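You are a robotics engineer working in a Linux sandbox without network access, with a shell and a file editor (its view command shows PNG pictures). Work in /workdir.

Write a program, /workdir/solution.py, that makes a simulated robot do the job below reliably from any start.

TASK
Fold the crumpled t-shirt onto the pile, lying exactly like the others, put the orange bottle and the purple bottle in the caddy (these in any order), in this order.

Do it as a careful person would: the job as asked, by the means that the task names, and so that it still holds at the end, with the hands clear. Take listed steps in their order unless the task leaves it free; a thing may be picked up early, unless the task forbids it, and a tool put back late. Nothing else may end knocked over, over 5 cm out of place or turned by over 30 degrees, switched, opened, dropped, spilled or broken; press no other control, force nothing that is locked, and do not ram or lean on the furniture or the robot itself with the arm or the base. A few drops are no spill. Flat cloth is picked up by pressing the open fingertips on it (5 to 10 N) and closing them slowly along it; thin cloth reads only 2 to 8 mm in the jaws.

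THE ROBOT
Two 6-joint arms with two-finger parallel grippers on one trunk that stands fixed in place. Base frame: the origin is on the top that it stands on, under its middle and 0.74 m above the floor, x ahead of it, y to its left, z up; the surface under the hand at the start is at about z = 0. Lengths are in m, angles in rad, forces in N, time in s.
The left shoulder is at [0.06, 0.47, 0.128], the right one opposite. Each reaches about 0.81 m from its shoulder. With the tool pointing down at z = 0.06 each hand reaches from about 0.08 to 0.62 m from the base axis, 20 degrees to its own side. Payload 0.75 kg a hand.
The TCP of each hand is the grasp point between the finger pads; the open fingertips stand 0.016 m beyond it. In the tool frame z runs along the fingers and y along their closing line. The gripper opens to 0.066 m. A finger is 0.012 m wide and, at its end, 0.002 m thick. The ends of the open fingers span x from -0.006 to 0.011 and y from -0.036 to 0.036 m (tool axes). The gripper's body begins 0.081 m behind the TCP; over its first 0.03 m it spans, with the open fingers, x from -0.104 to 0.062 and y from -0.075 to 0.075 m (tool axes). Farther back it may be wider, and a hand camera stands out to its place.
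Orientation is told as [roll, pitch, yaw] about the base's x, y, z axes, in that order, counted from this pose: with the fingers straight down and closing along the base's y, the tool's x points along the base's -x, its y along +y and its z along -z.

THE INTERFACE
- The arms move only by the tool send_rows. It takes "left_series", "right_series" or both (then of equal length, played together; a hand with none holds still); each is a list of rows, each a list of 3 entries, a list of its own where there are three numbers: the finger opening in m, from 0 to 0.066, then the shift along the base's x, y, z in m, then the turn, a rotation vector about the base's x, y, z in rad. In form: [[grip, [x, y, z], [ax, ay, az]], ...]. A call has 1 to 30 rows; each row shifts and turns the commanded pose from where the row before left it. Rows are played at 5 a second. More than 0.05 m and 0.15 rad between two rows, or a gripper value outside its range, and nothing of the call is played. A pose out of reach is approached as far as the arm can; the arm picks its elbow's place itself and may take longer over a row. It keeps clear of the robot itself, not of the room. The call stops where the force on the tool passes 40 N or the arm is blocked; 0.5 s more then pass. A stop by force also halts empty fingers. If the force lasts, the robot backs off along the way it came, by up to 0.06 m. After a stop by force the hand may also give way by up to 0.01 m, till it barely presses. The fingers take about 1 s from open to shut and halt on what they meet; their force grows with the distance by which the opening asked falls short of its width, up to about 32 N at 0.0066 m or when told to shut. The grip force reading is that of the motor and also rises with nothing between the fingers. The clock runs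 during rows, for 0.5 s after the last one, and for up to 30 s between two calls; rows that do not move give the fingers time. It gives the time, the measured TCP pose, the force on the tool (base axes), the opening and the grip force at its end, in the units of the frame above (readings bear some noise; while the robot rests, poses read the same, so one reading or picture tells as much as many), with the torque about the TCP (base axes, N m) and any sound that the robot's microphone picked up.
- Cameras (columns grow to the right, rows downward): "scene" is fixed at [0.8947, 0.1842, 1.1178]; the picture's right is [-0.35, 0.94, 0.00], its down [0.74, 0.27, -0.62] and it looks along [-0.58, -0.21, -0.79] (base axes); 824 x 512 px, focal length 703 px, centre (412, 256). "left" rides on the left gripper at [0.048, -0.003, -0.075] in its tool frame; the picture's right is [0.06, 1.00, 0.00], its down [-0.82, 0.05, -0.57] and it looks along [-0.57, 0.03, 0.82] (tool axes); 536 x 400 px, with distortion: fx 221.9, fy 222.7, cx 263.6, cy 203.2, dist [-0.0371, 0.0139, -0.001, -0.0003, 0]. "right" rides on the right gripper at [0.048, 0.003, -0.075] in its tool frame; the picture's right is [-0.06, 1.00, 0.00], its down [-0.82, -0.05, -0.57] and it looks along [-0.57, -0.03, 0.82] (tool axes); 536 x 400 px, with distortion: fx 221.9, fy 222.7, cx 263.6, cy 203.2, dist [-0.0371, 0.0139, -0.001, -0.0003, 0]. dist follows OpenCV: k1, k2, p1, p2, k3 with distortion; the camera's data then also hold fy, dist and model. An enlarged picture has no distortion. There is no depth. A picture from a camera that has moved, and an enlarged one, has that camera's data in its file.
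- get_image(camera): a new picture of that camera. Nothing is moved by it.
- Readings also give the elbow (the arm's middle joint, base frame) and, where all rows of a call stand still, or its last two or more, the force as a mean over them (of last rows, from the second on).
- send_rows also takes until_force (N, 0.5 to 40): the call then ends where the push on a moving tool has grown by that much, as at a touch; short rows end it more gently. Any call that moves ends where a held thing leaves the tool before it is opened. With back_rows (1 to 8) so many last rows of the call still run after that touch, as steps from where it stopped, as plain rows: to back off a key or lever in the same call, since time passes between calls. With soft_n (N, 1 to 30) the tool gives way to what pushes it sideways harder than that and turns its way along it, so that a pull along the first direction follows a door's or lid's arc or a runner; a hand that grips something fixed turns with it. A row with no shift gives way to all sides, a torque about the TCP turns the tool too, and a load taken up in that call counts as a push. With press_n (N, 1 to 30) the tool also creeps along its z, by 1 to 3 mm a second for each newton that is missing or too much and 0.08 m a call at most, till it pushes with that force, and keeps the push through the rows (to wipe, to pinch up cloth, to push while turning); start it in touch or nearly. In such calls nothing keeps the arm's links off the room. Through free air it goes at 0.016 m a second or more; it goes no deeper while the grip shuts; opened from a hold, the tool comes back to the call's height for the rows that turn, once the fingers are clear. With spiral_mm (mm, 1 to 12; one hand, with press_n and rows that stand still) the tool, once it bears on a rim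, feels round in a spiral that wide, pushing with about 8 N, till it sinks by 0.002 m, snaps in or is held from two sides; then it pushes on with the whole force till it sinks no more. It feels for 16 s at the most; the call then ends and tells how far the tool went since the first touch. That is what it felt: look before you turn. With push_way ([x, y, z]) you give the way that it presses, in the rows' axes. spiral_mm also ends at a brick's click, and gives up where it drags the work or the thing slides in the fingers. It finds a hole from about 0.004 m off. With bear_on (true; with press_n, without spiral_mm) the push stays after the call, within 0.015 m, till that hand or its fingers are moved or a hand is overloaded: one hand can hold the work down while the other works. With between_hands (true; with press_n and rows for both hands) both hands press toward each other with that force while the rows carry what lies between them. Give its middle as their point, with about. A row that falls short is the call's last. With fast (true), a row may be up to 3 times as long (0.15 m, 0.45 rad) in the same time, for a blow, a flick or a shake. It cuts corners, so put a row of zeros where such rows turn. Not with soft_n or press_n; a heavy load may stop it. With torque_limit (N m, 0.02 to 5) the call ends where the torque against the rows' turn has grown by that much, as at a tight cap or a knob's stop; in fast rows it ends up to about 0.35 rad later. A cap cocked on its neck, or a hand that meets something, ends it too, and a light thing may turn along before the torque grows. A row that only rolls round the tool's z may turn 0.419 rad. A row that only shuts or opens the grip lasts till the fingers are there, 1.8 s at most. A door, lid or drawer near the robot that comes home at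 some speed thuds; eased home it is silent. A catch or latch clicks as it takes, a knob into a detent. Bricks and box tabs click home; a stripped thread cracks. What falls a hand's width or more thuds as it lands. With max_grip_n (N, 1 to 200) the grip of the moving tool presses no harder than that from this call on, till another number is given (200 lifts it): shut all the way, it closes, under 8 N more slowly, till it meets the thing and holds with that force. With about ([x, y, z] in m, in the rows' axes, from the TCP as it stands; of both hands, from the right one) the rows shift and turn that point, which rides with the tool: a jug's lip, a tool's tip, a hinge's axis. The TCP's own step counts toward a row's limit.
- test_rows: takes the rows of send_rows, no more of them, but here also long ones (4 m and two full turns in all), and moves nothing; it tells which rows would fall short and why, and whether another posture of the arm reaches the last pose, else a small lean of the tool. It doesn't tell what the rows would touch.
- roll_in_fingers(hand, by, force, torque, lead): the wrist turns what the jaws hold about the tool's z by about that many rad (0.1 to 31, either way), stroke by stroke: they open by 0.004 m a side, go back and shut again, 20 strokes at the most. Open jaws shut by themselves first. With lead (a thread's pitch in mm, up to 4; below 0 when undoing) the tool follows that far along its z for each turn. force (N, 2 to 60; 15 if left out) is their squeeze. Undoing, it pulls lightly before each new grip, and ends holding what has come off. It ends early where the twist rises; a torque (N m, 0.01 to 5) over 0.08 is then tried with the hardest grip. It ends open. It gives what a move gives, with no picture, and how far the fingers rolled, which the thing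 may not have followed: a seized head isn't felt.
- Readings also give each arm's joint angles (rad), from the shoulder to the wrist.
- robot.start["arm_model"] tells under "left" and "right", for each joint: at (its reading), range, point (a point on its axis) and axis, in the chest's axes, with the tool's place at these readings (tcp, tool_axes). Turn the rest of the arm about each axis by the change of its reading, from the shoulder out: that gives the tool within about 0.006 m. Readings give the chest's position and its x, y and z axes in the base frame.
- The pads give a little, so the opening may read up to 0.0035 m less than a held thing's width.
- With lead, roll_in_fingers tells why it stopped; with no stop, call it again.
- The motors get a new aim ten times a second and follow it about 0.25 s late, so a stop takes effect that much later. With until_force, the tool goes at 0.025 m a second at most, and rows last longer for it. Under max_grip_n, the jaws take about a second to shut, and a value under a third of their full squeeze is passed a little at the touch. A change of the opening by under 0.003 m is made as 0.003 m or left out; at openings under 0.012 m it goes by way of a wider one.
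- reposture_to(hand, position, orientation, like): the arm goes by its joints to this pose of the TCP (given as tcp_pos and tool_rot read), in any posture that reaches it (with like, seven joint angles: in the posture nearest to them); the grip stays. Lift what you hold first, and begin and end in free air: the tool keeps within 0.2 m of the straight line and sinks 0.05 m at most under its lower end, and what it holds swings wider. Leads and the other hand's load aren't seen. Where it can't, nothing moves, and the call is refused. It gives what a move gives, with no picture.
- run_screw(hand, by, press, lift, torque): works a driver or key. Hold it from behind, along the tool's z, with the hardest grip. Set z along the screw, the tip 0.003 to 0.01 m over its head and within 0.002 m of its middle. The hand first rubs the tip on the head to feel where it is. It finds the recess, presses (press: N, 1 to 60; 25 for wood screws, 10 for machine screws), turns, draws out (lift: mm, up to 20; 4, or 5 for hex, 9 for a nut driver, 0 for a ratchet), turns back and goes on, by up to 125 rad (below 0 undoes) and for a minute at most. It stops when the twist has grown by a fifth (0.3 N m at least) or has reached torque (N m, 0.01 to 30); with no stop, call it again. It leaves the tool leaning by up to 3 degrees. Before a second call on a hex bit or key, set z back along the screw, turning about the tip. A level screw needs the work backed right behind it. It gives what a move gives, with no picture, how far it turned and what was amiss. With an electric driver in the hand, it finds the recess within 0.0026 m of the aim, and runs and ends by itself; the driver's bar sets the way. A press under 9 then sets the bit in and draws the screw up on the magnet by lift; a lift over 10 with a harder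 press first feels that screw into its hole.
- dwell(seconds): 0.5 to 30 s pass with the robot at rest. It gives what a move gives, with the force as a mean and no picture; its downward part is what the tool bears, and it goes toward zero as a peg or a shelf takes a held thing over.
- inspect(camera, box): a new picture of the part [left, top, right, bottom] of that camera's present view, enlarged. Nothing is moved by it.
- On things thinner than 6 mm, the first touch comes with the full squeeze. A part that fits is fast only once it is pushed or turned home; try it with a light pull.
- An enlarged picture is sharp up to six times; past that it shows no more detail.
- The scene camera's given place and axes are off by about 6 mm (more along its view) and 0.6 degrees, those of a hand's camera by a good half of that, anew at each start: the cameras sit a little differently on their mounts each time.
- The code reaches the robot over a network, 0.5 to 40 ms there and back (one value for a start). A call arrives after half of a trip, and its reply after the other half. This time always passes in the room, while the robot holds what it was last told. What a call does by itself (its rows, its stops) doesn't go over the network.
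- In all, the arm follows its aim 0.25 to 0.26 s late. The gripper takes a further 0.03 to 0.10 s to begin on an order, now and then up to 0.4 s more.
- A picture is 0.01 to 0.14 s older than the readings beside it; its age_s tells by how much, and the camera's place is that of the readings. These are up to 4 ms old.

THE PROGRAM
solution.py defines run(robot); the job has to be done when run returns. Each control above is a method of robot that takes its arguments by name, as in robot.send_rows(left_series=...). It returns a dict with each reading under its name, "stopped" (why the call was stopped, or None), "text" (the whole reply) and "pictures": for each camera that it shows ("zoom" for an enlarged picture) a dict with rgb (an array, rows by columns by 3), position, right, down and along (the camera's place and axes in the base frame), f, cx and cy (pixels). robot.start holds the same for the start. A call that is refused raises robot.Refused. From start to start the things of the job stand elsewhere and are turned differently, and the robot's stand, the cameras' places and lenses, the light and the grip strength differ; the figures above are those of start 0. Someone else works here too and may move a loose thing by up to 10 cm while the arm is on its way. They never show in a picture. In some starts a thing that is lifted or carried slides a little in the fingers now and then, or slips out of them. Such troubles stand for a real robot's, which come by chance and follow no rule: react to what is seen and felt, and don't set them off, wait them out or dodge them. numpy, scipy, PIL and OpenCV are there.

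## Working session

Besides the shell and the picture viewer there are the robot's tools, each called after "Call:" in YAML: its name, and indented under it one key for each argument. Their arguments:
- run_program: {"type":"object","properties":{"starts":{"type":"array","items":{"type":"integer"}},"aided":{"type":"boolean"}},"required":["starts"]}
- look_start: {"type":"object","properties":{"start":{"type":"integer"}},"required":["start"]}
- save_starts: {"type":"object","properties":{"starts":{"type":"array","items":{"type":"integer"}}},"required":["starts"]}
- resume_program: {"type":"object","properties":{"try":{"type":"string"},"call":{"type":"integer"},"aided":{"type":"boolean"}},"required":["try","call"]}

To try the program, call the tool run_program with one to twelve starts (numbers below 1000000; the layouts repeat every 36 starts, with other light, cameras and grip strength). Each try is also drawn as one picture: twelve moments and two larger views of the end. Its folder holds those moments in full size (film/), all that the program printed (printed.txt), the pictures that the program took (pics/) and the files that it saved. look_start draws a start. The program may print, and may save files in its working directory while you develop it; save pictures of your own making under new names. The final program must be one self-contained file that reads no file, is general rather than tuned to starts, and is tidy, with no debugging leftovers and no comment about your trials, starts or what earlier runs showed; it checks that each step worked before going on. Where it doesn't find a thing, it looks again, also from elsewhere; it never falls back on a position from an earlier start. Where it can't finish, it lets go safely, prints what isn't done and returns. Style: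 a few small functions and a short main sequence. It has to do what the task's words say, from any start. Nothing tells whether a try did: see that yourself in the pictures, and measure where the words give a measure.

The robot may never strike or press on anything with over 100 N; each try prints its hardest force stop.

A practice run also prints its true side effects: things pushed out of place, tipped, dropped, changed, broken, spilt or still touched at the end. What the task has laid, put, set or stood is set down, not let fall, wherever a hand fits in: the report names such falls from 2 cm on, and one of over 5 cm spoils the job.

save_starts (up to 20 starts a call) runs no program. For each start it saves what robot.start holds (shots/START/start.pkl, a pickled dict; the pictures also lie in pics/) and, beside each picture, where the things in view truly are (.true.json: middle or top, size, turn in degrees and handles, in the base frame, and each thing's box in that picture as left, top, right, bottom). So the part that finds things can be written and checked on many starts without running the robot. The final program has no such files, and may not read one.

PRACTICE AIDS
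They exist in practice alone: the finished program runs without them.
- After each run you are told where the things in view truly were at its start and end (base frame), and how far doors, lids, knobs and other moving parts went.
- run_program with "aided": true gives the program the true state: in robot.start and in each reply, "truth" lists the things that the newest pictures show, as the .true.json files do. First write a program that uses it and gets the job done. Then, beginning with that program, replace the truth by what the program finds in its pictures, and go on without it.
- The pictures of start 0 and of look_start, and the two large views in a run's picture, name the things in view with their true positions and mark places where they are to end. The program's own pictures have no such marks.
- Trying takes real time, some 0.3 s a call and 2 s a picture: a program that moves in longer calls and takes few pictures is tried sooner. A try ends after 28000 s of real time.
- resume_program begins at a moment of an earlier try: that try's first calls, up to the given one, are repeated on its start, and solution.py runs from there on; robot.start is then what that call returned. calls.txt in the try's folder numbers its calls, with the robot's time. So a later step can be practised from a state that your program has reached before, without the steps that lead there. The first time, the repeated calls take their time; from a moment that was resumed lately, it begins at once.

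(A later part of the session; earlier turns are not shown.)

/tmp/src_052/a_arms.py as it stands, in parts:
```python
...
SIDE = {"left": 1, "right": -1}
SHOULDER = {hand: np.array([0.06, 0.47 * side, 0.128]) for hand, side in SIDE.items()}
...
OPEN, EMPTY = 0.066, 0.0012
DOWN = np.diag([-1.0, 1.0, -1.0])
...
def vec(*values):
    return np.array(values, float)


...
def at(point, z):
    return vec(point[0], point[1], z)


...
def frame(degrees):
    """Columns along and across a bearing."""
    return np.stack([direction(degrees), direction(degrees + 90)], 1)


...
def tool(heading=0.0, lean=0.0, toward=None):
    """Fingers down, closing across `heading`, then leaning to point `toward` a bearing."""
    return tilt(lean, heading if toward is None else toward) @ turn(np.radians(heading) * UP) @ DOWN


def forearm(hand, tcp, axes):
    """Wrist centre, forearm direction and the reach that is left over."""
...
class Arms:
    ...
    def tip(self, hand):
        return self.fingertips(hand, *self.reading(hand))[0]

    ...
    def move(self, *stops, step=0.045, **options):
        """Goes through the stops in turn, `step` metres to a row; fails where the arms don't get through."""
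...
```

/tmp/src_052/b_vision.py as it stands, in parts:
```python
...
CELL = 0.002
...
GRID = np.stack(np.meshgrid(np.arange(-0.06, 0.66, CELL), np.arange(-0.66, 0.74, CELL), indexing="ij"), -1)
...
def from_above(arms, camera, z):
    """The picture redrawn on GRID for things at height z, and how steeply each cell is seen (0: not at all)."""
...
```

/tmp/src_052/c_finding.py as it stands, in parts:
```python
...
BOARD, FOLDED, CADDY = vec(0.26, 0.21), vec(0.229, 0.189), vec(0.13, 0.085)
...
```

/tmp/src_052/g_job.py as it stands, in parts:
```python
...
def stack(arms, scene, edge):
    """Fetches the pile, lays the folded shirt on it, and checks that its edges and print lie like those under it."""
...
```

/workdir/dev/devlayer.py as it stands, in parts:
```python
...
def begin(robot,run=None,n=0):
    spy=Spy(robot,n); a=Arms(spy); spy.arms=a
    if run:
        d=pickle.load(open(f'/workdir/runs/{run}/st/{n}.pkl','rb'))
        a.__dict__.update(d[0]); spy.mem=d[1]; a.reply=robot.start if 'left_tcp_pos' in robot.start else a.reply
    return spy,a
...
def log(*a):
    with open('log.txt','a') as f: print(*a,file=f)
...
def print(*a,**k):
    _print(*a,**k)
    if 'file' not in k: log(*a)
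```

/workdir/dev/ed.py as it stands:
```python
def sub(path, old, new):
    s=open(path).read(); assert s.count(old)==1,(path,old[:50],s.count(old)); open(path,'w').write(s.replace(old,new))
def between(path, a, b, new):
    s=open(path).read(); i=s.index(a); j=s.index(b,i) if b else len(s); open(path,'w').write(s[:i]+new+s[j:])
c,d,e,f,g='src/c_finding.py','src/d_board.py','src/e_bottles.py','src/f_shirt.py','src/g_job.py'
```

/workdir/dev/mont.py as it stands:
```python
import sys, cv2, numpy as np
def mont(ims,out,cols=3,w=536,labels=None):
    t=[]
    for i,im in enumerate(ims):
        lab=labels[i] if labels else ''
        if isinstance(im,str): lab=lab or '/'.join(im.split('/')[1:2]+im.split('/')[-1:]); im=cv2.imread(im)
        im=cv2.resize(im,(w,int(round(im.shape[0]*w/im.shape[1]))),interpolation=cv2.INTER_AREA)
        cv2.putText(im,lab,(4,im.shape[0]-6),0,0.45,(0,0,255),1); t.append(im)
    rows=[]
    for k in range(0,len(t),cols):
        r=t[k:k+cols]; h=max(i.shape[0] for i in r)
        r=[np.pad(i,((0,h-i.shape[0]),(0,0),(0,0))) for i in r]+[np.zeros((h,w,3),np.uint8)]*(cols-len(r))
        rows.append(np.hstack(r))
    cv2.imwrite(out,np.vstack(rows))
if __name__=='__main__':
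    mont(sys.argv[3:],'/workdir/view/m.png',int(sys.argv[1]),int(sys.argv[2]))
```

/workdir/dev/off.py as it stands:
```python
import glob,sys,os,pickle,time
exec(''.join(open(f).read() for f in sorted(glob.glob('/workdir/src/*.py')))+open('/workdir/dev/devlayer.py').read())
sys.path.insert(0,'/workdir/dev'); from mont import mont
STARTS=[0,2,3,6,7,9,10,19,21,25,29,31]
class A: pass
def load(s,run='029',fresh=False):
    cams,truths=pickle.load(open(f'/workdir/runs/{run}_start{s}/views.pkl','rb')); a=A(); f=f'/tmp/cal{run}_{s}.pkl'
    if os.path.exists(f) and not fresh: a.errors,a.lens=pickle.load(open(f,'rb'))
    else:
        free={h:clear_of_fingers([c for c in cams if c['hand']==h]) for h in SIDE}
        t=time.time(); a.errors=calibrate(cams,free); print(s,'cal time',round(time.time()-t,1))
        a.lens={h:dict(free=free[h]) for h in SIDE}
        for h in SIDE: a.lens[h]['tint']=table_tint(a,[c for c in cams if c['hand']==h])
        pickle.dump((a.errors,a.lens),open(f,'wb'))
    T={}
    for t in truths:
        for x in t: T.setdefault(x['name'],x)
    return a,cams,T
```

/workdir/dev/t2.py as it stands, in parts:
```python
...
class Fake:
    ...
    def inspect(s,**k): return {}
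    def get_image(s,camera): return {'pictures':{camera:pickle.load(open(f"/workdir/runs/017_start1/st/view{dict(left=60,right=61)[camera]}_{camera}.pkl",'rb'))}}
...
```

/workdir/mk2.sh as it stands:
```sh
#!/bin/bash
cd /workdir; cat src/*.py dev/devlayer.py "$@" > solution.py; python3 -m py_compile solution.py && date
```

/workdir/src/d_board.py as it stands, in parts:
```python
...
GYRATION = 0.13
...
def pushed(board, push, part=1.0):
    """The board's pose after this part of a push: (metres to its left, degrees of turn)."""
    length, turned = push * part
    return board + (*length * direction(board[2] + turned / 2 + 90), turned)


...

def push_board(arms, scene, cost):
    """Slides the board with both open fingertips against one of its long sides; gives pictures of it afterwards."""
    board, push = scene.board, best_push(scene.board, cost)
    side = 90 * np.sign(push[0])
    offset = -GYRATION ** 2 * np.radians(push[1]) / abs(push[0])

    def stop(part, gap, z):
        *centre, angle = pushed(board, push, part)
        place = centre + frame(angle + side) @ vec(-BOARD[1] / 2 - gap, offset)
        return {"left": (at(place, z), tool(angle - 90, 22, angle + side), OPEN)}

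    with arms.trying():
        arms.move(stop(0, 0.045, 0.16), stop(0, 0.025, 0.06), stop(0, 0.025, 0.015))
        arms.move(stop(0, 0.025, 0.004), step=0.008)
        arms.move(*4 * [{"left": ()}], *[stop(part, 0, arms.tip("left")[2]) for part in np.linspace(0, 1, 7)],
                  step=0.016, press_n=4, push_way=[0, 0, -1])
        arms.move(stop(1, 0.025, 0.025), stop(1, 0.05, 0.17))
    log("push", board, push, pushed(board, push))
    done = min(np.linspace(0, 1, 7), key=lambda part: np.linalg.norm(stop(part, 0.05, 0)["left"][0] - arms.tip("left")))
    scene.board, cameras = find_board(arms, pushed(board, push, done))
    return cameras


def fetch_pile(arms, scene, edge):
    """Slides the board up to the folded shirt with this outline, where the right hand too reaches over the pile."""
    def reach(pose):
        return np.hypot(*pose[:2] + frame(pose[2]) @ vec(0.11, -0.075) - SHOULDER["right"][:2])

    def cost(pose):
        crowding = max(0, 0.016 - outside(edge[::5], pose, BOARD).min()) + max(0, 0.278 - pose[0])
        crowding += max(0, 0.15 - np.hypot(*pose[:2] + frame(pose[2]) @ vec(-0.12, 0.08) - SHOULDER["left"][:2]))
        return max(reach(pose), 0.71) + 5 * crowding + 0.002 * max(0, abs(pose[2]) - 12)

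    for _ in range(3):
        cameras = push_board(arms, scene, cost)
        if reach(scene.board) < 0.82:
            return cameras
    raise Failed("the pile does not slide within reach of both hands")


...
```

View /workdir/view/m.png

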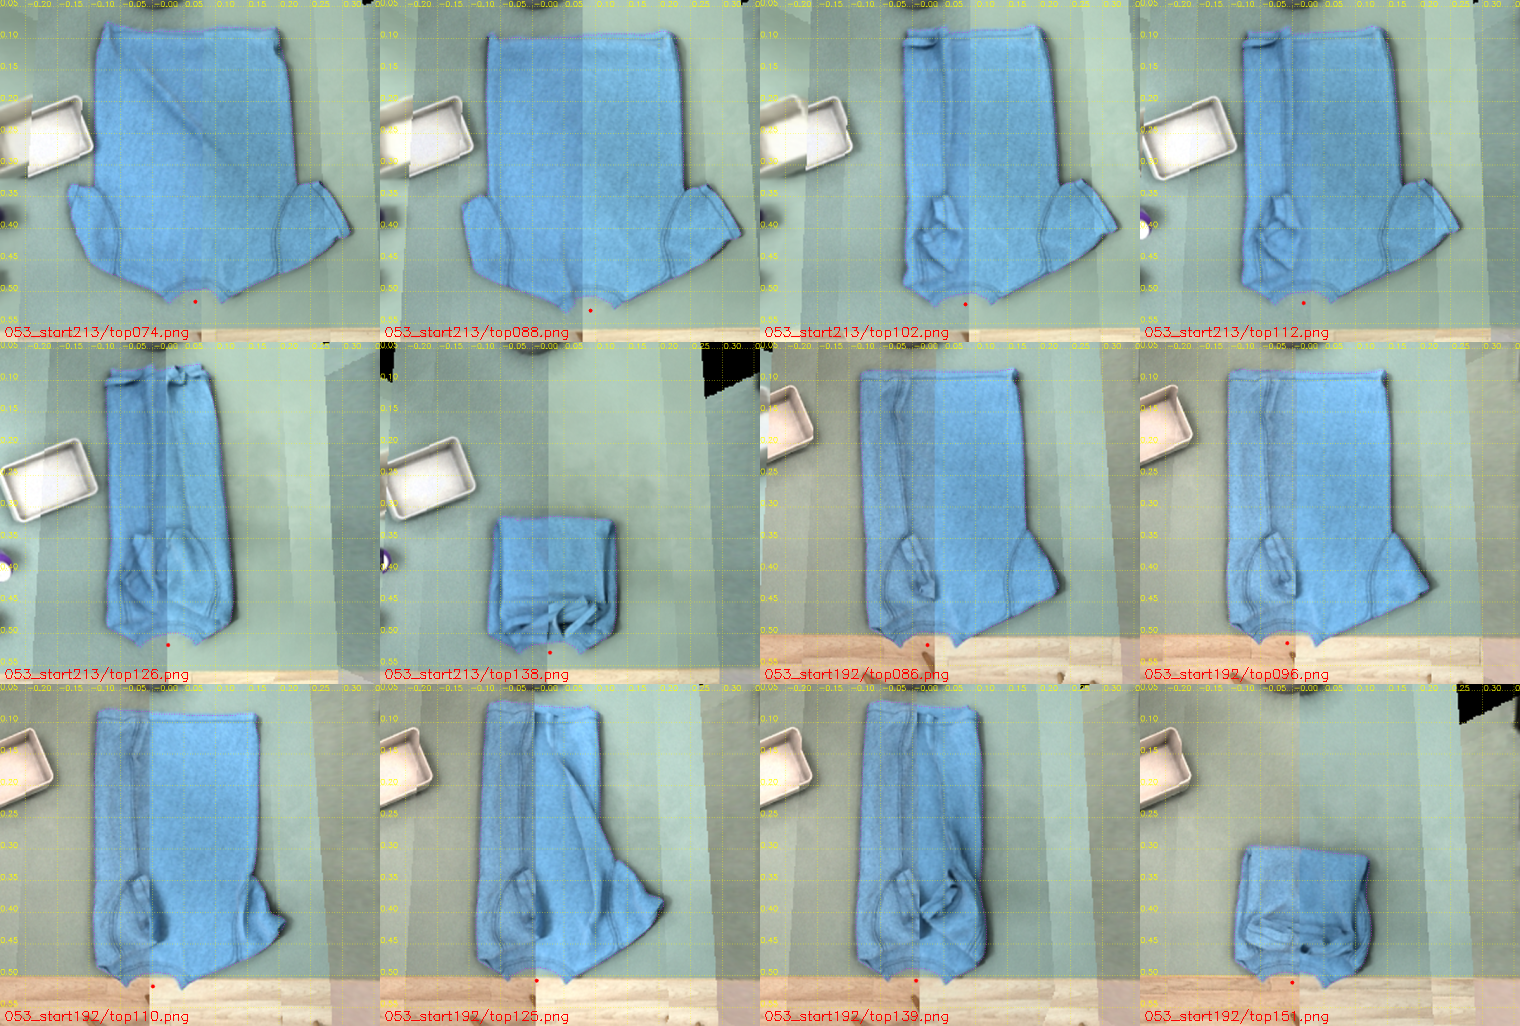

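```bash
cd /workdir; python3 dev/mont.py 2 760 runs/053_start215/film/07_175s.png runs/053_start215/film/08_211s.png; python3 - <<'E'
import pickle,numpy as np
for r,ns in (('053_start215',(131,132,133)),('052_start179',(131,132))):
    for n in ns:
        d=pickle.load(open(f'/workdir/runs/{r}/st/{n}.pkl','rb'))[0]['reply']
        print(r,n,d['left_tcp_pos'],d['left_tool_rot'],d['left_joint angles'],d['left_elbow'],d['left_moment'],d.get('sound'))
    print(pickle.load(open(f'/workdir/runs/{r}/st/132.pkl','rb'))[0]['reply']['text'][:900])
s=pickle.load(open('/workdir/shots/0/start.pkl','rb'))
for j in s['arm_model']['left'].get('joints',s['arm_model']['left']): print(j)
E
grep -n '^13[12]\b' runs/053_start215/calls.txt | cut -c1-300
```

```text
053_start215 131 [0.3387, 0.6971, 0.0206] [0.021, -0.389, -1.688] [-0.819, 0.4, 0.0, 1.796, 0.257, 1.26, -2.621] [0.1771, 0.595, 0.381] [-0.1, 0.09, -0.04] None
053_start215 132 [0.2864, 0.4108, 0.0204] [-0.005, -0.393, -1.438] [-0.077, -0.12, 0.0, 2.555, 0.576, 0.777, -1.946] [0.0829, 0.4722, 0.4329] [-0.16, 0.08, 0.26] None
053_start215 133 [0.2863, 0.4116, 0.0204] [-0.003, -0.391, -1.445] [-0.079, -0.12, 0.0, 2.555, 0.572, 0.777, -1.951] [0.0829, 0.4722, 0.4329] [-0.04, 0.13, 0.27] None
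time_s: 198.2
left_tcp_pos: [0.2864, 0.4108, 0.0204]
left_tool_rot: [-0.005, -0.393, -1.438]
left_ft_force: [-2.5, -5.4, 6.3]
left_moment: [-0.16, 0.08, 0.26]
left_gripper_width: 0.066
left_grip_force: 0.1
left_joint angles: [-0.077, -0.12, 0.0, 2.555, 0.576, 0.777, -1.946]
left_elbow: [0.0829, 0.4722, 0.4329]
right_tcp_pos: [0.2831, -0.2986, 0.2681]
right_tool_rot: [-0.03, -0.001, 0.526]
right_ft_force: [1.8, 0.9, 1.3]
right_moment: [-0.02, 0.09, 0.0]
right_gripper_width: 0.0655
right_grip_force: 0.2
right_joint angles: [0.677, -0.25, 0.0, 1.707, -0.03, 1.688, 0.147]
right_elbow: [0.047, -0.4801, 0.433]
left joints allow a turn about the tool's z of: [1.047, -4.887]
chest position: [0.0, 0.0001, 0.1281]
chest axes: [[1.0, 0.0, 0.0001], [0.0, 1.0, 0.0001], [-0.0001, -0.0001, 1.0]]
stops so far: 1, the hardest at 40 N
stopped in row 27 (left hand): the force on the tool passed its limit a
052_start179 131 [0.34, 0.6973, 0.0201] [0.019, -0.389, -1.7] [-0.813, 0.405, 0.0, 1.789, 0.251, 1.265, -2.627] [0.179, 0.5961, 0.3799] [-0.13, 0.05, 0.0] None
052_start179 132 [0.2886, 0.3788, 0.0215] [0.01, -0.395, -1.443] [0.072, -0.126, 0.0, 2.555, 0.606, 0.714, -1.834] [0.0809, 0.4679, 0.4328] [0.04, 0.01, -0.01] None
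time_s: 201.4
left_tcp_pos: [0.2886, 0.3788, 0.0215]
left_tool_rot: [0.01, -0.395, -1.443]
left_ft_force: [0.4, 0.2, 2.0]
left_moment: [0.04, 0.01, -0.01]
left_gripper_width: 0.0655
left_grip_force: 0.0
left_joint angles: [0.072, -0.126, 0.0, 2.555, 0.606, 0.714, -1.834]
left_elbow: [0.0809, 0.4679, 0.4328]
right_tcp_pos: [0.2821, -0.3011, 0.2638]
right_tool_rot: [-0.026, 0.0, 0.522]
right_ft_force: [0.7, -0.6, 0.2]
right_moment: [0.02, -0.08, -0.01]
right_gripper_width: 0.0659
right_grip_force: 0.0
right_joint angles: [0.668, -0.258, 0.0, 1.728, -0.026, 1.676, 0.143]
right_elbow: [0.045, -0.4819, 0.433]
left joints allow a turn about the tool's z of: [1.222, -4.887]
chest position: [0.0001, 0.0001, 0.128]
chest axes: [[1.0, 0.0, 0.0], [0.0, 1.0, 0.0], [0.0, 0.0, 1.0]]
stops so far: 1, the hardest at 40 N
stopped in row 30 (left hand): the force on the tool passed its limit at 40 N (the 
at
range
point
axis
slides
tcp
tool_axes
131:131 192.3 s send_rows
132:132 198.2 s send_rows
```

View /workdir/view/m.png

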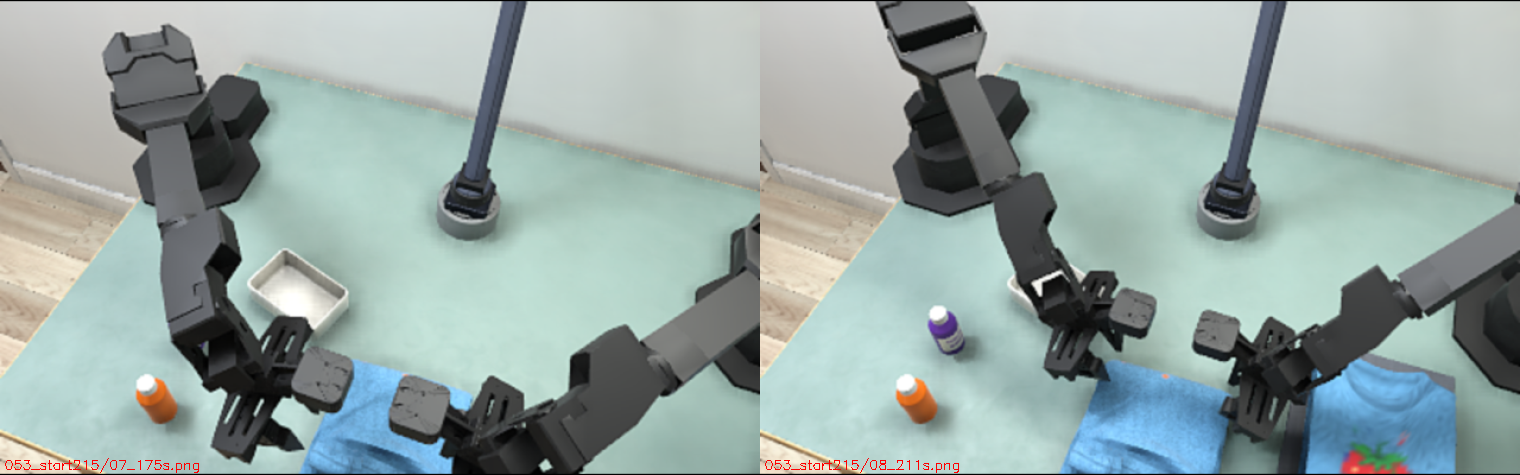

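```bash
cd /workdir; python3 - <<'E'
exec(open('/workdir/dev/off.py').read())
import re
s=pickle.load(open('/workdir/shots/0/start.pkl','rb'))
print(s['arm_model']['left']['range'])
rows=[]
for d in sorted(glob.glob('runs/05[23]_start*')):
    for f in glob.glob(d+'/st/*.pkl'):
        r=pickle.load(open(f,'rb'))[0]['reply']
        for h in SIDE:
            j=r[h+'_joint angles']
            if j[3]>2.45:
                axes=Rotation.from_euler('xyz',r[h+'_tool_rot']).as_matrix()@DOWN
                w,_,sp=forearm(h,np.array(r[h+'_tcp_pos']),axes)
                n=int(f.split('/')[-1][:-4]); l=[x for x in open(d+'/log.txt') if x.startswith(f'[{n}] ')]
                if l: rows.append((d[5:],n,h,j[3],round(np.linalg.norm(w-SHOULDER[h]),3),r[h+'_tcp_pos'],l[0].split()[1]))
for r in sorted(rows): print(*r)
E
```

```text
[[-3.05433, 3.05433], [-1.81514, 1.22173], [0.0, 0.0], [0.03491, 3.10669], [-3.05433, 3.05433], [-1.8326, 2.19911], [-3.05433, 3.05433]]
052_start158 180 right 2.567 0.228 [0.1968, -0.347, 0.0654] stow_bottle.set_bottle_down:730
052_start158 181 right 2.592 0.221 [0.1981, -0.3469, 0.0529] stow_bottle.set_bottle_down:731
052_start158 182 right 2.594 0.221 [0.1981, -0.3469, 0.0516] stow_bottle.set_bottle_down:732
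052_start164 132 left 2.599 0.219 [0.2603, 0.342, 0.0223] fetch_pile.push_board:618
052_start164 156 left 2.484 0.251 [0.2244, 0.3378, 0.0146] return_pile.push_board:618
052_start167 207 right 2.464 0.256 [0.2523, -0.3442, 0.0545] stow_bottle.set_bottle_down:731
052_start167 208 right 2.466 0.256 [0.2523, -0.3445, 0.0544] stow_bottle.set_bottle_down:732
052_start169 221 right 2.489 0.249 [0.1373, -0.2801, 0.0685] stow_bottle.set_bottle_down:730
052_start169 222 right 2.51 0.243 [0.1372, -0.2787, 0.0549] stow_bottle.set_bottle_down:731
052_start169 223 right 2.512 0.244 [0.1372, -0.2789, 0.054] stow_bottle.set_bottle_down:732
052_start173 63 left 2.454 0.259 [0.1593, 0.2637, 0.0392] spread_by_cuffs.pinch:854
052_start173 64 left 2.478 0.252 [0.1587, 0.2618, 0.0212] spread_by_cuffs.pinch:855
052_start173 65 left 2.48 0.252 [0.1595, 0.2603, 0.0188] spread_by_cuffs.pinch:856
052_start175 61 left 2.475 0.254 [0.2001, 0.2779, 0.0207] hang_by_hem.pinch:855
052_start175 62 left 2.478 0.252 [0.2008, 0.2754, 0.0181] hang_by_hem.pinch:856
052_start175 133 left 2.545 0.234 [0.2772, 0.3419, 0.0197] fetch_pile.push_board:618
052_start175 157 left 2.525 0.239 [0.2987, 0.4446, 0.0144] return_pile.push_board:618
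052_start177 61 left 2.505 0.245 [0.2001, 0.3085, 0.0404] hang_by_hem.pinch:854
052_start177 62 left 2.538 0.236 [0.2025, 0.3094, 0.0221] hang_by_hem.pinch:855
052_start177 63 left 2.541 0.235 [0.2037, 0.307, 0.0195] hang_by_hem.pinch:856
052_start179 61 left 2.463 0.257 [0.2053, 0.2873, 0.0402] hang_by_hem.pinch:854
052_start179 62 left 2.489 0.25 [0.2067, 0.2871, 0.0201] hang_by_hem.pinch:855
052_start179 63 left 2.491 0.249 [0.2076, 0.2848, 0.0197] hang_by_hem.pinch:856
052_start179 132 left 2.555 0.231 [0.2886, 0.3788, 0.0215] fetch_pile.push_board:618
052_start179 133 left 2.557 0.231 [0.2885, 0.379, 0.0215] __exit__.trying:210
052_start179 134 left 2.557 0.231 [0.2885, 0.379, 0.0214] trying.let_go:200
052_start179 158 left 2.503 0.246 [0.2924, 0.4525, 0.0136] return_pile.push_board:618
053_start180 60 left 2.506 0.245 [0.2006, 0.3088, 0.0393] hang_by_hem.pinch:854
053_start180 61 left 2.532 0.237 [0.2, 0.3076, 0.0211] hang_by_hem.pinch:855
053_start180 62 left 2.538 0.236 [0.2007, 0.3043, 0.0184] hang_by_hem.pinch:856
053_start184 174 right 2.489 0.25 [0.2466, -0.3875, 0.0668] stow_bottle.set_bottle_down:730
053_start184 175 right 2.513 0.243 [0.2462, -0.3874, 0.0548] stow_bottle.set_bottle_down:731
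053_start184 176 right 2.513 0.243 [0.2455, -0.3875, 0.0533] stow_bottle.set_bottle_down:732
053_start199 47 left 2.471 0.254 [0.2096, 0.2897, 0.0419] spread_by_cuffs.pinch:854
053_start199 48 left 2.501 0.246 [0.2098, 0.2886, 0.0221] spread_by_cuffs.pinch:855
053_start199 49 left 2.505 0.245 [0.2107, 0.2876, 0.0193] spread_by_cuffs.pinch:856
053_start205 219 right 2.494 0.248 [0.1387, -0.2808, 0.0666] stow_bottle.set_bottle_down:730
053_start205 220 right 2.512 0.243 [0.1398, -0.2802, 0.0536] stow_bottle.set_bottle_down:731
053_start205 221 right 2.513 0.243 [0.1396, -0.2806, 0.0526] stow_bottle.set_bottle_down:732
053_start209 63 left 2.461 0.257 [0.1606, 0.2661, 0.038] spread_by_cuffs.pinch:854
053_start209 64 left 2.489 0.25 [0.1595, 0.2651, 0.0205] spread_by_cuffs.pinch:855
053_start209 65 left 2.492 0.249 [0.1598, 0.2641, 0.0187] spread_by_cuffs.pinch:856
053_start211 61 left 2.478 0.252 [0.1939, 0.2751, 0.0209] hang_by_hem.pinch:855
053_start211 62 left 2.482 0.252 [0.1949, 0.2722, 0.0183] hang_by_hem.pinch:856
053_start211 131 left 2.545 0.234 [0.2786, 0.3605, 0.0195] fetch_pile.push_board:618
053_start211 155 left 2.553 0.232 [0.2937, 0.4456, 0.0145] return_pile.push_board:618
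053_start213 61 left 2.492 0.248 [0.1891, 0.2931, 0.0385] hang_by_hem.pinch:854
053_start213 62 left 2.525 0.239 [0.1907, 0.2959, 0.0209] hang_by_hem.pinch:855
053_start213 63 left 2.527 0.239 [0.1913, 0.2933, 0.02] hang_by_hem.pinch:856
053_start215 61 left 2.466 0.256 [0.1957, 0.2814, 0.0397] hang_by_hem.pinch:854
053_start215 62 left 2.51 0.244 [0.1942, 0.2835, 0.0202] hang_by_hem.pinch:855
053_start215 63 left 2.51 0.244 [0.1952, 0.2806, 0.0197] hang_by_hem.pinch:856
053_start215 132 left 2.555 0.231 [0.2864, 0.4108, 0.0204] fetch_pile.push_board:618
053_start215 133 left 2.555 0.231 [0.2863, 0.4116, 0.0204] __exit__.trying:210
053_start215 134 left 2.555 0.231 [0.2864, 0.4118, 0.0205] trying.let_go:200
053_start215 158 left 2.562 0.229 [0.2784, 0.4502, 0.0143] return_pile.push_board:618
053_start249 61 left 2.503 0.246 [0.1949, 0.3023, 0.0398] hang_by_hem.pinch:854
053_start249 62 left 2.534 0.237 [0.1955, 0.3034, 0.0218] hang_by_hem.pinch:855
053_start249 63 left 2.539 0.235 [0.1969, 0.3003, 0.0196] hang_by_hem.pinch:856
```

```bash
cd /workdir; cat > dev/t1.py <<'E'
def run(robot):
    spy,arms=begin(robot,'053_start215',131)
    board,push=vec(0.32,0.56,-11.676),vec(-0.338,16); side=-90; offset=-GYRATION**2*np.radians(push[1])/abs(push[0])
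    def stop(part,gap,z):
        *centre,angle=pushed(board,push,part)
        place=centre+frame(angle+side)@vec(-BOARD[1]/2-gap,offset)
        return {"left":(at(place,z),tool(angle-90,22,angle+side),OPEN)}
    def show():
        r=arms.reply; print(np.round(arms.tip('left'),3),r['left_ft_force'],r['left_moment'],r['left_joint angles'],r.get('sound'))
    try:
        arms.move(*4*[{"left":()}],*[stop(p,0,arms.tip("left")[2]) for p in np.linspace(0,1,7)[:5]],step=0.016,press_n=4,push_way=[0,0,-1]); show()
        for p in (0.74,0.8,0.86,0.92,1):
            arms.move(stop(p,0,arms.tip("left")[2]),step=0.016,press_n=4,push_way=[0,0,-1]); show()
            if p in (0.8,0.86): spy.get_image(camera='scene'); spy.get_image(camera='left')
    except Failed as e: print(e); show(); spy.get_image(camera='scene'); spy.get_image(camera='left')
    arms.move({'right':(vec(0.4,0.1,0.3),tool(120,65),OPEN)}); spy.get_image(camera='right')
E
./mk2.sh dev/t1.py
```

```text
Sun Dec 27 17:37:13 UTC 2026
```

Call:
resume_program:
  try: "053_start215"
  call: 131
  aided: true

```text
start 215: the program ran to its end; ended at 206 s after 14 calls; force stops 1, the hardest at 56 N; side effects: shirt board was pushed out of place; picture: runs/054_start215/film.png
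truly, at the start (base frame, m): painting t-shirt middle [0.272, 0.078, 0.032], its own corners (two of the hem, then the upper outer ends) [[0.346, 0.049, 0.001], [0.276, 0.072, 0.001], [0.267, 0.189, 0.001], [0.29, -0.015, 0.001]], the middle of its top edge [0.204, 0.133, 0.005], 21% lying open; orange bottle middle [0.442, -0.201, 0.044], turned 10.0 degrees; paint caddy top [0.246, -0.19, 0.004], turned 72.0 degrees; purple bottle middle [0.364, -0.306, 0.044], turned 168.0 degrees; caddy middle [0.246, -0.19, 0.02], turned 72.0 degrees
truly, at the end (base frame, m): painting t-shirt middle [0.405, 0.004, 0.014], its own corners (two of the hem, then the upper outer ends) [[0.447, -0.024, 0.045], [0.465, 0.04, 0.049], [0.442, -0.025, 0.019], [0.411, -0.045, 0.011]], the middle of its top edge [0.515, 0.023, 0.002], 27% lying open; orange bottle middle [0.464, -0.291, 0.044], turned 10.0 degrees; paint caddy top [0.246, -0.19, 0.004], turned 72.0 degrees; purple bottle middle [0.364, -0.306, 0.044], turned 168.0 degrees; folded t-shirt middle [0.307, 0.24, 0.039], turned 93.0 degrees; folded t-shirt middle [0.296, 0.236, 0.018], turned 91.0 degrees; shirt board middle [0.303, 0.235, 0.004], turned 92.0 degrees; caddy middle [0.246, -0.19, 0.02], turned 72.0 degrees
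[0.285 0.442 0.003] [3.3, 2.2, 6.5] [0.04, 0.32, -0.1] [-0.234, -0.075, 0.0, 2.506, 0.529, 0.853, -2.107] None
[0.284 0.424 0.003] [0.3, 8.7, 8.8] [-0.09, -0.06, -0.04] [-0.157, -0.11, 0.0, 2.539, 0.557, 0.805, -2.046] None
[0.277 0.387 0.003] [2.6, 1.9, 4.3] [0.02, -0.08, -0.1] [-0.01, -0.115, 0.0, 2.559, 0.614, 0.775, -1.929] None
[0.279 0.384 0.003] [-7.1, 13.2, 16.7] [0.28, -0.26, 0.29] [0.016, -0.131, 0.0, 2.571, 0.616, 0.737, -1.845] None
[0.27  0.347 0.003] [-3.4, 2.1, 1.9] [0.04, 0.07, -0.02] [0.192, -0.131, 0.0, 2.571, 0.637, 0.695, -1.756] None
a move was cut short (stopped in row 2 (left hand): the force on the tool passed its limit at 56 N (the readings are from after the stop); the commanded pose is now the measured one)
[0.273 0.344 0.003] [1.3, 0.5, 1.2] [0.02, 0.02, -0.04] [0.213, -0.127, 0.0, 2.562, 0.621, 0.681, -1.707] None
```

```bash
cd /workdir; cat > dev/t1.py <<'E'
def run(robot):
    spy,arms=begin(robot,'053_start215',131)
    LEAN=8
    board,push=vec(0.32,0.56,-11.676),vec(-0.338,16); side=-90; offset=-GYRATION**2*np.radians(push[1])/abs(push[0])
    def stop(part,gap,z):
        *centre,angle=pushed(board,push,part)
        place=centre+frame(angle+side)@vec(-BOARD[1]/2-gap,offset)
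        return {"left":(at(place,z),tool(angle-90,LEAN,angle+side),OPEN)}
    def show():
        r=arms.reply; print(np.round(arms.tip('left'),3),r['left_ft_force'],r['left_moment'],r['left_joint angles'][3])
    try:
        arms.move(stop(0,0.025,0.06),stop(0,0.025,0.015)); arms.move(stop(0,0.025,0.004),step=0.008)
        arms.move(*4*[{"left":()}],*[stop(p,0,arms.tip("left")[2]) for p in np.linspace(0,1,7)[:5]],step=0.016,press_n=4,push_way=[0,0,-1]); show()
        for p in (0.74,0.8,0.86,0.92,1):
            arms.move(stop(p,0,arms.tip("left")[2]),step=0.016,press_n=4,push_way=[0,0,-1]); show()
    except Failed as e: print(e); show()
    arms.move({'right':(vec(0.5,0.1,0.2),tool(120,35),OPEN)}); spy.get_image(camera='left'); spy.inspect(camera='scene',box=[500,250,824,512])
    print([(t['name'],t['centre'],t['yaw']) for t in spy.truth if 'board' in t['name'] or 'folded' in t['name']])
E
./mk2.sh dev/t1.py
```

```text
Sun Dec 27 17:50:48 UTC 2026
```

Call:
resume_program:
  try: "053_start215"
  call: 131
  aided: true

```text
start 215: the program ran to its end; ended at 208 s after 11 calls; force stops 0; side effects: shirt board was pushed out of place; shirt board is still touched; picture: runs/055_start215/film.png
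truly, at the start (base frame, m): painting t-shirt middle [0.272, 0.078, 0.032], its own corners (two of the hem, then the upper outer ends) [[0.346, 0.049, 0.001], [0.276, 0.072, 0.001], [0.267, 0.189, 0.001], [0.29, -0.015, 0.001]], the middle of its top edge [0.204, 0.133, 0.005], 21% lying open; orange bottle middle [0.442, -0.201, 0.044], turned 10.0 degrees; paint caddy top [0.246, -0.19, 0.004], turned 72.0 degrees; purple bottle middle [0.364, -0.306, 0.044], turned 168.0 degrees; caddy middle [0.246, -0.19, 0.02], turned 72.0 degrees
truly, at the end (base frame, m): painting t-shirt middle [0.405, 0.004, 0.014], its own corners (two of the hem, then the upper outer ends) [[0.447, -0.024, 0.045], [0.465, 0.04, 0.049], [0.442, -0.025, 0.019], [0.411, -0.045, 0.011]], the middle of its top edge [0.515, 0.023, 0.002], 27% lying open; orange bottle middle [0.464, -0.291, 0.044], turned 10.0 degrees; paint caddy top [0.246, -0.19, 0.004], turned 72.0 degrees; purple bottle middle [0.364, -0.306, 0.044], turned 168.0 degrees; folded t-shirt middle [0.303, 0.219, 0.018], turned 94.0 degrees; folded t-shirt middle [0.314, 0.223, 0.039], turned 96.0 degrees; shirt board middle [0.309, 0.218, 0.004], turned 95.0 degrees; caddy middle [0.246, -0.19, 0.02], turned 72.0 degrees
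[0.284 0.446 0.001] [4.8, 2.1, 1.1] [-0.04, 0.18, -0.07] 2.52
[0.281 0.415 0.001] [0.7, 3.7, 5.9] [0.09, 0.25, -0.12] 2.527
[0.279 0.395 0.001] [0.8, -1.1, 1.6] [0.1, 0.1, -0.04] 2.529
[0.279 0.393 0.001] [-8.5, 23.7, 25.3] [0.37, 0.7, -0.5] 2.527
[0.271 0.338 0.003] [-2.7, 2.4, 0.7] [0.08, 0.09, -0.02] 2.487
[0.277 0.326 0.002] [-3.7, 4.0, 4.1] [0.1, 0.06, 0.05] 2.459
[('folded t-shirt', [0.303, 0.219, 0.018], 94.0), ('folded t-shirt', [0.314, 0.223, 0.039], 96.0), ('shirt board', [0.309, 0.218, 0.004], 95.0)]
```

```bash
cd /workdir; sed -i 's/LEAN=8/LEAN=0/' dev/t1.py; sed -i "s/for p in (0.74,0.8,0.86,0.92,1):/for p in (0.72,0.77,0.82,0.87,0.93,1):/" dev/t1.py; ./mk2.sh dev/t1.py
```

```text
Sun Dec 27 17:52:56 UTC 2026
```

Call:
resume_program:
  try: "053_start215"
  call: 131
  aided: true

```text
start 215: the program ran to its end; ended at 209 s after 12 calls; force stops 0; side effects: shirt board was pushed out of place; shirt board is still touched; picture: runs/056_start215/film.png
truly, at the start (base frame, m): painting t-shirt middle [0.272, 0.078, 0.032], its own corners (two of the hem, then the upper outer ends) [[0.346, 0.049, 0.001], [0.276, 0.072, 0.001], [0.267, 0.189, 0.001], [0.29, -0.015, 0.001]], the middle of its top edge [0.204, 0.133, 0.005], 21% lying open; orange bottle middle [0.442, -0.201, 0.044], turned 10.0 degrees; paint caddy top [0.246, -0.19, 0.004], turned 72.0 degrees; purple bottle middle [0.364, -0.306, 0.044], turned 168.0 degrees; caddy middle [0.246, -0.19, 0.02], turned 72.0 degrees
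truly, at the end (base frame, m): painting t-shirt middle [0.405, 0.004, 0.014], its own corners (two of the hem, then the upper outer ends) [[0.447, -0.024, 0.045], [0.465, 0.04, 0.049], [0.442, -0.025, 0.019], [0.411, -0.045, 0.011]], the middle of its top edge [0.515, 0.023, 0.002], 27% lying open; orange bottle middle [0.464, -0.291, 0.044], turned 10.0 degrees; paint caddy top [0.246, -0.19, 0.004], turned 72.0 degrees; purple bottle middle [0.364, -0.306, 0.044], turned 168.0 degrees; folded t-shirt middle [0.308, 0.217, 0.018], turned 94.0 degrees; shirt board middle [0.314, 0.219, 0.004], turned 95.0 degrees; folded t-shirt middle [0.319, 0.218, 0.039], turned 96.0 degrees; caddy middle [0.246, -0.19, 0.02], turned 72.0 degrees
[ 0.285  0.449 -0.   ] [2.9, 5.0, 6.7] [-0.07, 0.16, -0.14] 2.517
[ 0.279  0.419 -0.   ] [-1.4, 2.4, 3.3] [0.0, -0.18, 0.0] 2.519
[ 0.279  0.415 -0.001] [-4.8, 12.5, 15.9] [0.01, 0.17, -0.21] 2.515
[ 0.275  0.38  -0.   ] [-2.3, 3.5, 3.8] [0.05, -0.02, -0.02] 2.487
[ 0.276  0.375 -0.   ] [-8.3, 8.3, 13.5] [-0.01, 0.2, -0.08] 2.477
[0.279 0.347 0.002] [-2.8, 3.0, 0.4] [-0.04, -0.06, 0.01] 2.433
[0.278 0.328 0.   ] [-6.6, 6.7, 8.5] [-0.04, -0.07, 0.01] 2.403
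[('folded t-shirt', [0.308, 0.217, 0.018], 94.0), ('shirt board', [0.314, 0.219, 0.004], 95.0), ('folded t-shirt', [0.319, 0.218, 0.039], 96.0)]
```

```bash
cd /workdir; python3 - <<'E'
s=open('dev/t1.py').read()
a=s.index('        arms.move(*4*'); b=s.index('    except Failed')
s=s[:a]+'''        arms.move(*4*[{"left":()}],*[stop(p,0,arms.tip("left")[2]) for p in np.linspace(0,1,7)],step=0.008,press_n=3,push_way=[0,0,-1]); show()
'''+s[b:]
s=s.replace('LEAN=0','LEAN=22')
open('dev/t1.py','w').write(s)
E
./mk2.sh dev/t1.py
```

```text
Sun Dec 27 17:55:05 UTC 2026
```

Call:
resume_program:
  try: "053_start215"
  call: 131
  aided: true

```text
start 215: the program ran to its end; ended at 211 s after 7 calls; force stops 1, the hardest at 46 N; side effects: shirt board was pushed out of place; picture: runs/057_start215/film.png
truly, at the start (base frame, m): painting t-shirt middle [0.272, 0.078, 0.032], its own corners (two of the hem, then the upper outer ends) [[0.346, 0.049, 0.001], [0.276, 0.072, 0.001], [0.267, 0.189, 0.001], [0.29, -0.015, 0.001]], the middle of its top edge [0.204, 0.133, 0.005], 21% lying open; orange bottle middle [0.442, -0.201, 0.044], turned 10.0 degrees; paint caddy top [0.246, -0.19, 0.004], turned 72.0 degrees; purple bottle middle [0.364, -0.306, 0.044], turned 168.0 degrees; caddy middle [0.246, -0.19, 0.02], turned 72.0 degrees
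truly, at the end (base frame, m): painting t-shirt middle [0.405, 0.004, 0.014], its own corners (two of the hem, then the upper outer ends) [[0.447, -0.024, 0.045], [0.465, 0.04, 0.049], [0.442, -0.025, 0.019], [0.411, -0.045, 0.011]], the middle of its top edge [0.515, 0.023, 0.002], 27% lying open; orange bottle middle [0.464, -0.291, 0.044], turned 10.0 degrees; paint caddy top [0.246, -0.19, 0.004], turned 72.0 degrees; purple bottle middle [0.364, -0.306, 0.044], turned 168.0 degrees; folded t-shirt middle [0.307, 0.241, 0.039], turned 95.0 degrees; folded t-shirt middle [0.297, 0.235, 0.018], turned 93.0 degrees; shirt board middle [0.304, 0.237, 0.004], turned 94.0 degrees; caddy middle [0.246, -0.19, 0.02], turned 72.0 degrees
a move was cut short (stopped in row 26 (left hand): the force on the tool passed its limit at 46 N (the readings are from after the stop); the commanded pose is now the measured one)
[0.277 0.345 0.003] [1.2, 0.4, 0.9] [-0.01, 0.01, 0.01] 2.56
[('folded t-shirt', [0.307, 0.241, 0.039], 95.0), ('folded t-shirt', [0.297, 0.235, 0.018], 93.0), ('shirt board', [0.304, 0.237, 0.004], 94.0)]
```

```bash
cd /workdir; sed -i 's/LEAN=22/LEAN=6/; s/step=0.008,press_n=3/step=0.012,press_n=3/' dev/t1.py; ./mk2.sh dev/t1.py
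```

```text
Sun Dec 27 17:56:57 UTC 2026
```

Call:
resume_program:
  try: "053_start215"
  call: 131
  aided: true

```text
start 215: the program ran to its end; ended at 207 s after 7 calls; force stops 0; side effects: shirt board was pushed out of place; shirt board is still touched; picture: runs/058_start215/film.png
truly, at the start (base frame, m): painting t-shirt middle [0.272, 0.078, 0.032], its own corners (two of the hem, then the upper outer ends) [[0.346, 0.049, 0.001], [0.276, 0.072, 0.001], [0.267, 0.189, 0.001], [0.29, -0.015, 0.001]], the middle of its top edge [0.204, 0.133, 0.005], 21% lying open; orange bottle middle [0.442, -0.201, 0.044], turned 10.0 degrees; paint caddy top [0.246, -0.19, 0.004], turned 72.0 degrees; purple bottle middle [0.364, -0.306, 0.044], turned 168.0 degrees; caddy middle [0.246, -0.19, 0.02], turned 72.0 degrees
truly, at the end (base frame, m): painting t-shirt middle [0.405, 0.004, 0.014], its own corners (two of the hem, then the upper outer ends) [[0.447, -0.024, 0.045], [0.465, 0.04, 0.049], [0.442, -0.025, 0.019], [0.411, -0.045, 0.011]], the middle of its top edge [0.515, 0.023, 0.002], 27% lying open; orange bottle middle [0.464, -0.291, 0.044], turned 10.0 degrees; paint caddy top [0.246, -0.19, 0.004], turned 72.0 degrees; purple bottle middle [0.364, -0.306, 0.044], turned 168.0 degrees; folded t-shirt middle [0.304, 0.223, 0.018], turned 94.0 degrees; folded t-shirt middle [0.315, 0.226, 0.039], turned 96.0 degrees; shirt board middle [0.31, 0.224, 0.004], turned 95.0 degrees; caddy middle [0.246, -0.19, 0.02], turned 72.0 degrees
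[0.274 0.332 0.001] [-2.7, 1.9, 1.7] [0.03, 0.09, 0.04] 2.449
[('folded t-shirt', [0.304, 0.223, 0.018], 94.0), ('folded t-shirt', [0.315, 0.226, 0.039], 96.0), ('shirt board', [0.31, 0.224, 0.004], 95.0)]
```

```bash
cd /workdir; cat > /tmp/e.py <<'E'
exec(open('dev/ed.py').read())
sub(d,'def push_board(arms, scene, cost):','def push_board(arms, scene, cost, lean):')
sub(d,'''"""Slides the board with both open fingertips against one of its long sides; gives pictures of it afterwards."""''',
'''"""Slides the board with both open fingertips against one of its long sides; gives pictures of it afterwards.

    The hand leans back from the pile by `lean`: a high pile needs more, but steep fingers slide better."""''')
sub(d,'tool(angle - 90, 22, angle + side)','tool(angle - 90, lean, angle + side)')
sub(d,'step=0.016, press_n=4,','step=0.012, press_n=3,')
sub(d,'cameras = push_board(arms, scene, cost)','cameras = push_board(arms, scene, cost, 6)')
sub(d,'            push_board(arms, scene, cost)','            push_board(arms, scene, cost, 22)')
E
python3 /tmp/e.py; cat > dev/hm.py <<'E'
exec(open('/workdir/dev/off.py').read())
def height(arms,cams,pile):
    zs=np.arange(0.0,0.115,0.002); cost=[]
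    for z in zs:
        v=[from_above(arms,c,z)[0].astype(np.float32).mean(2) for c in cams]
        v=[x-cv2.GaussianBlur(x,(0,0),3) for x in v]; G=lambda x:cv2.GaussianBlur(x,(0,0),3.5)
        cost.append(G(v[0]*v[1])/np.sqrt(G(v[0]**2)*G(v[1]**2)+1e-3))
    cost=np.array(cost); k=cost.argmax(0); return cv2.medianBlur(zs[k].astype(np.float32),5),cost.max(0)
def show(d):
    f=sorted(glob.glob(d+'/laid*.pkl'))[-1]; n=int(f[-7:-4]); cams,pile=pickle.load(open(f,'rb'))
    a=A(); a.__dict__.update(pickle.load(open(f'{d}/st/{n}.pkl','rb'))[0])
    h,c=height(a,cams,pile)
    u=np.stack(np.meshgrid(np.arange(-0.14,0.14,0.001),np.arange(-0.13,0.13,0.001),indexing='ij'),-1)
    p=((pile[:2]+u@frame(pile[2]).T-GRID[0,0])/CELL).astype(np.float32)
    H=cv2.remap(h,p[...,1],p[...,0],cv2.INTER_NEAREST); C=cv2.remap(c,p[...,1],p[...,0],cv2.INTER_NEAREST)
    im=cv2.applyColorMap(np.clip((H-0.05)/0.05*255,0,255).astype(np.uint8),cv2.COLORMAP_JET); im[C<0.45]=0
    inner=(abs(u[...,0])<0.09)&(abs(u[...,1])<0.07)&(C>0.45)
    print(d[5:],np.round(np.percentile(H[inner],[5,50,95])*1000),round(H[inner].std()*1000,1))
    out=f'{d}/hm.png'; cv2.imwrite(out,im); return out
if __name__=='__main__':
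    fs=[show(d) for g in sys.argv[1:] for d in sorted(glob.glob(g)) if glob.glob(d+'/laid*.pkl')]
    os.system('python3 dev/mont.py 4 330 '+' '.join(fs))
E
python3 dev/hm.py 'runs/053_start*'
```

```text
053_start180 [ 54.  82. 106.] 16.0
053_start184 [54. 74. 84.] 10.0
053_start187 [54. 78. 86.] 12.2
053_start192 [56. 74. 82.] 11.0
053_start197 [46. 78. 90.] 15.3
053_start199 [56. 70. 82.] 11.9
053_start205 [52. 70. 78.] 9.4
053_start209 [52. 78. 86.] 14.0
053_start211 [24. 74. 88.] 19.1
053_start213 [56. 76. 92.] 13.3
053_start215 [58. 74. 90.] 12.6
053_start249 [58. 82. 96.] 12.4
```

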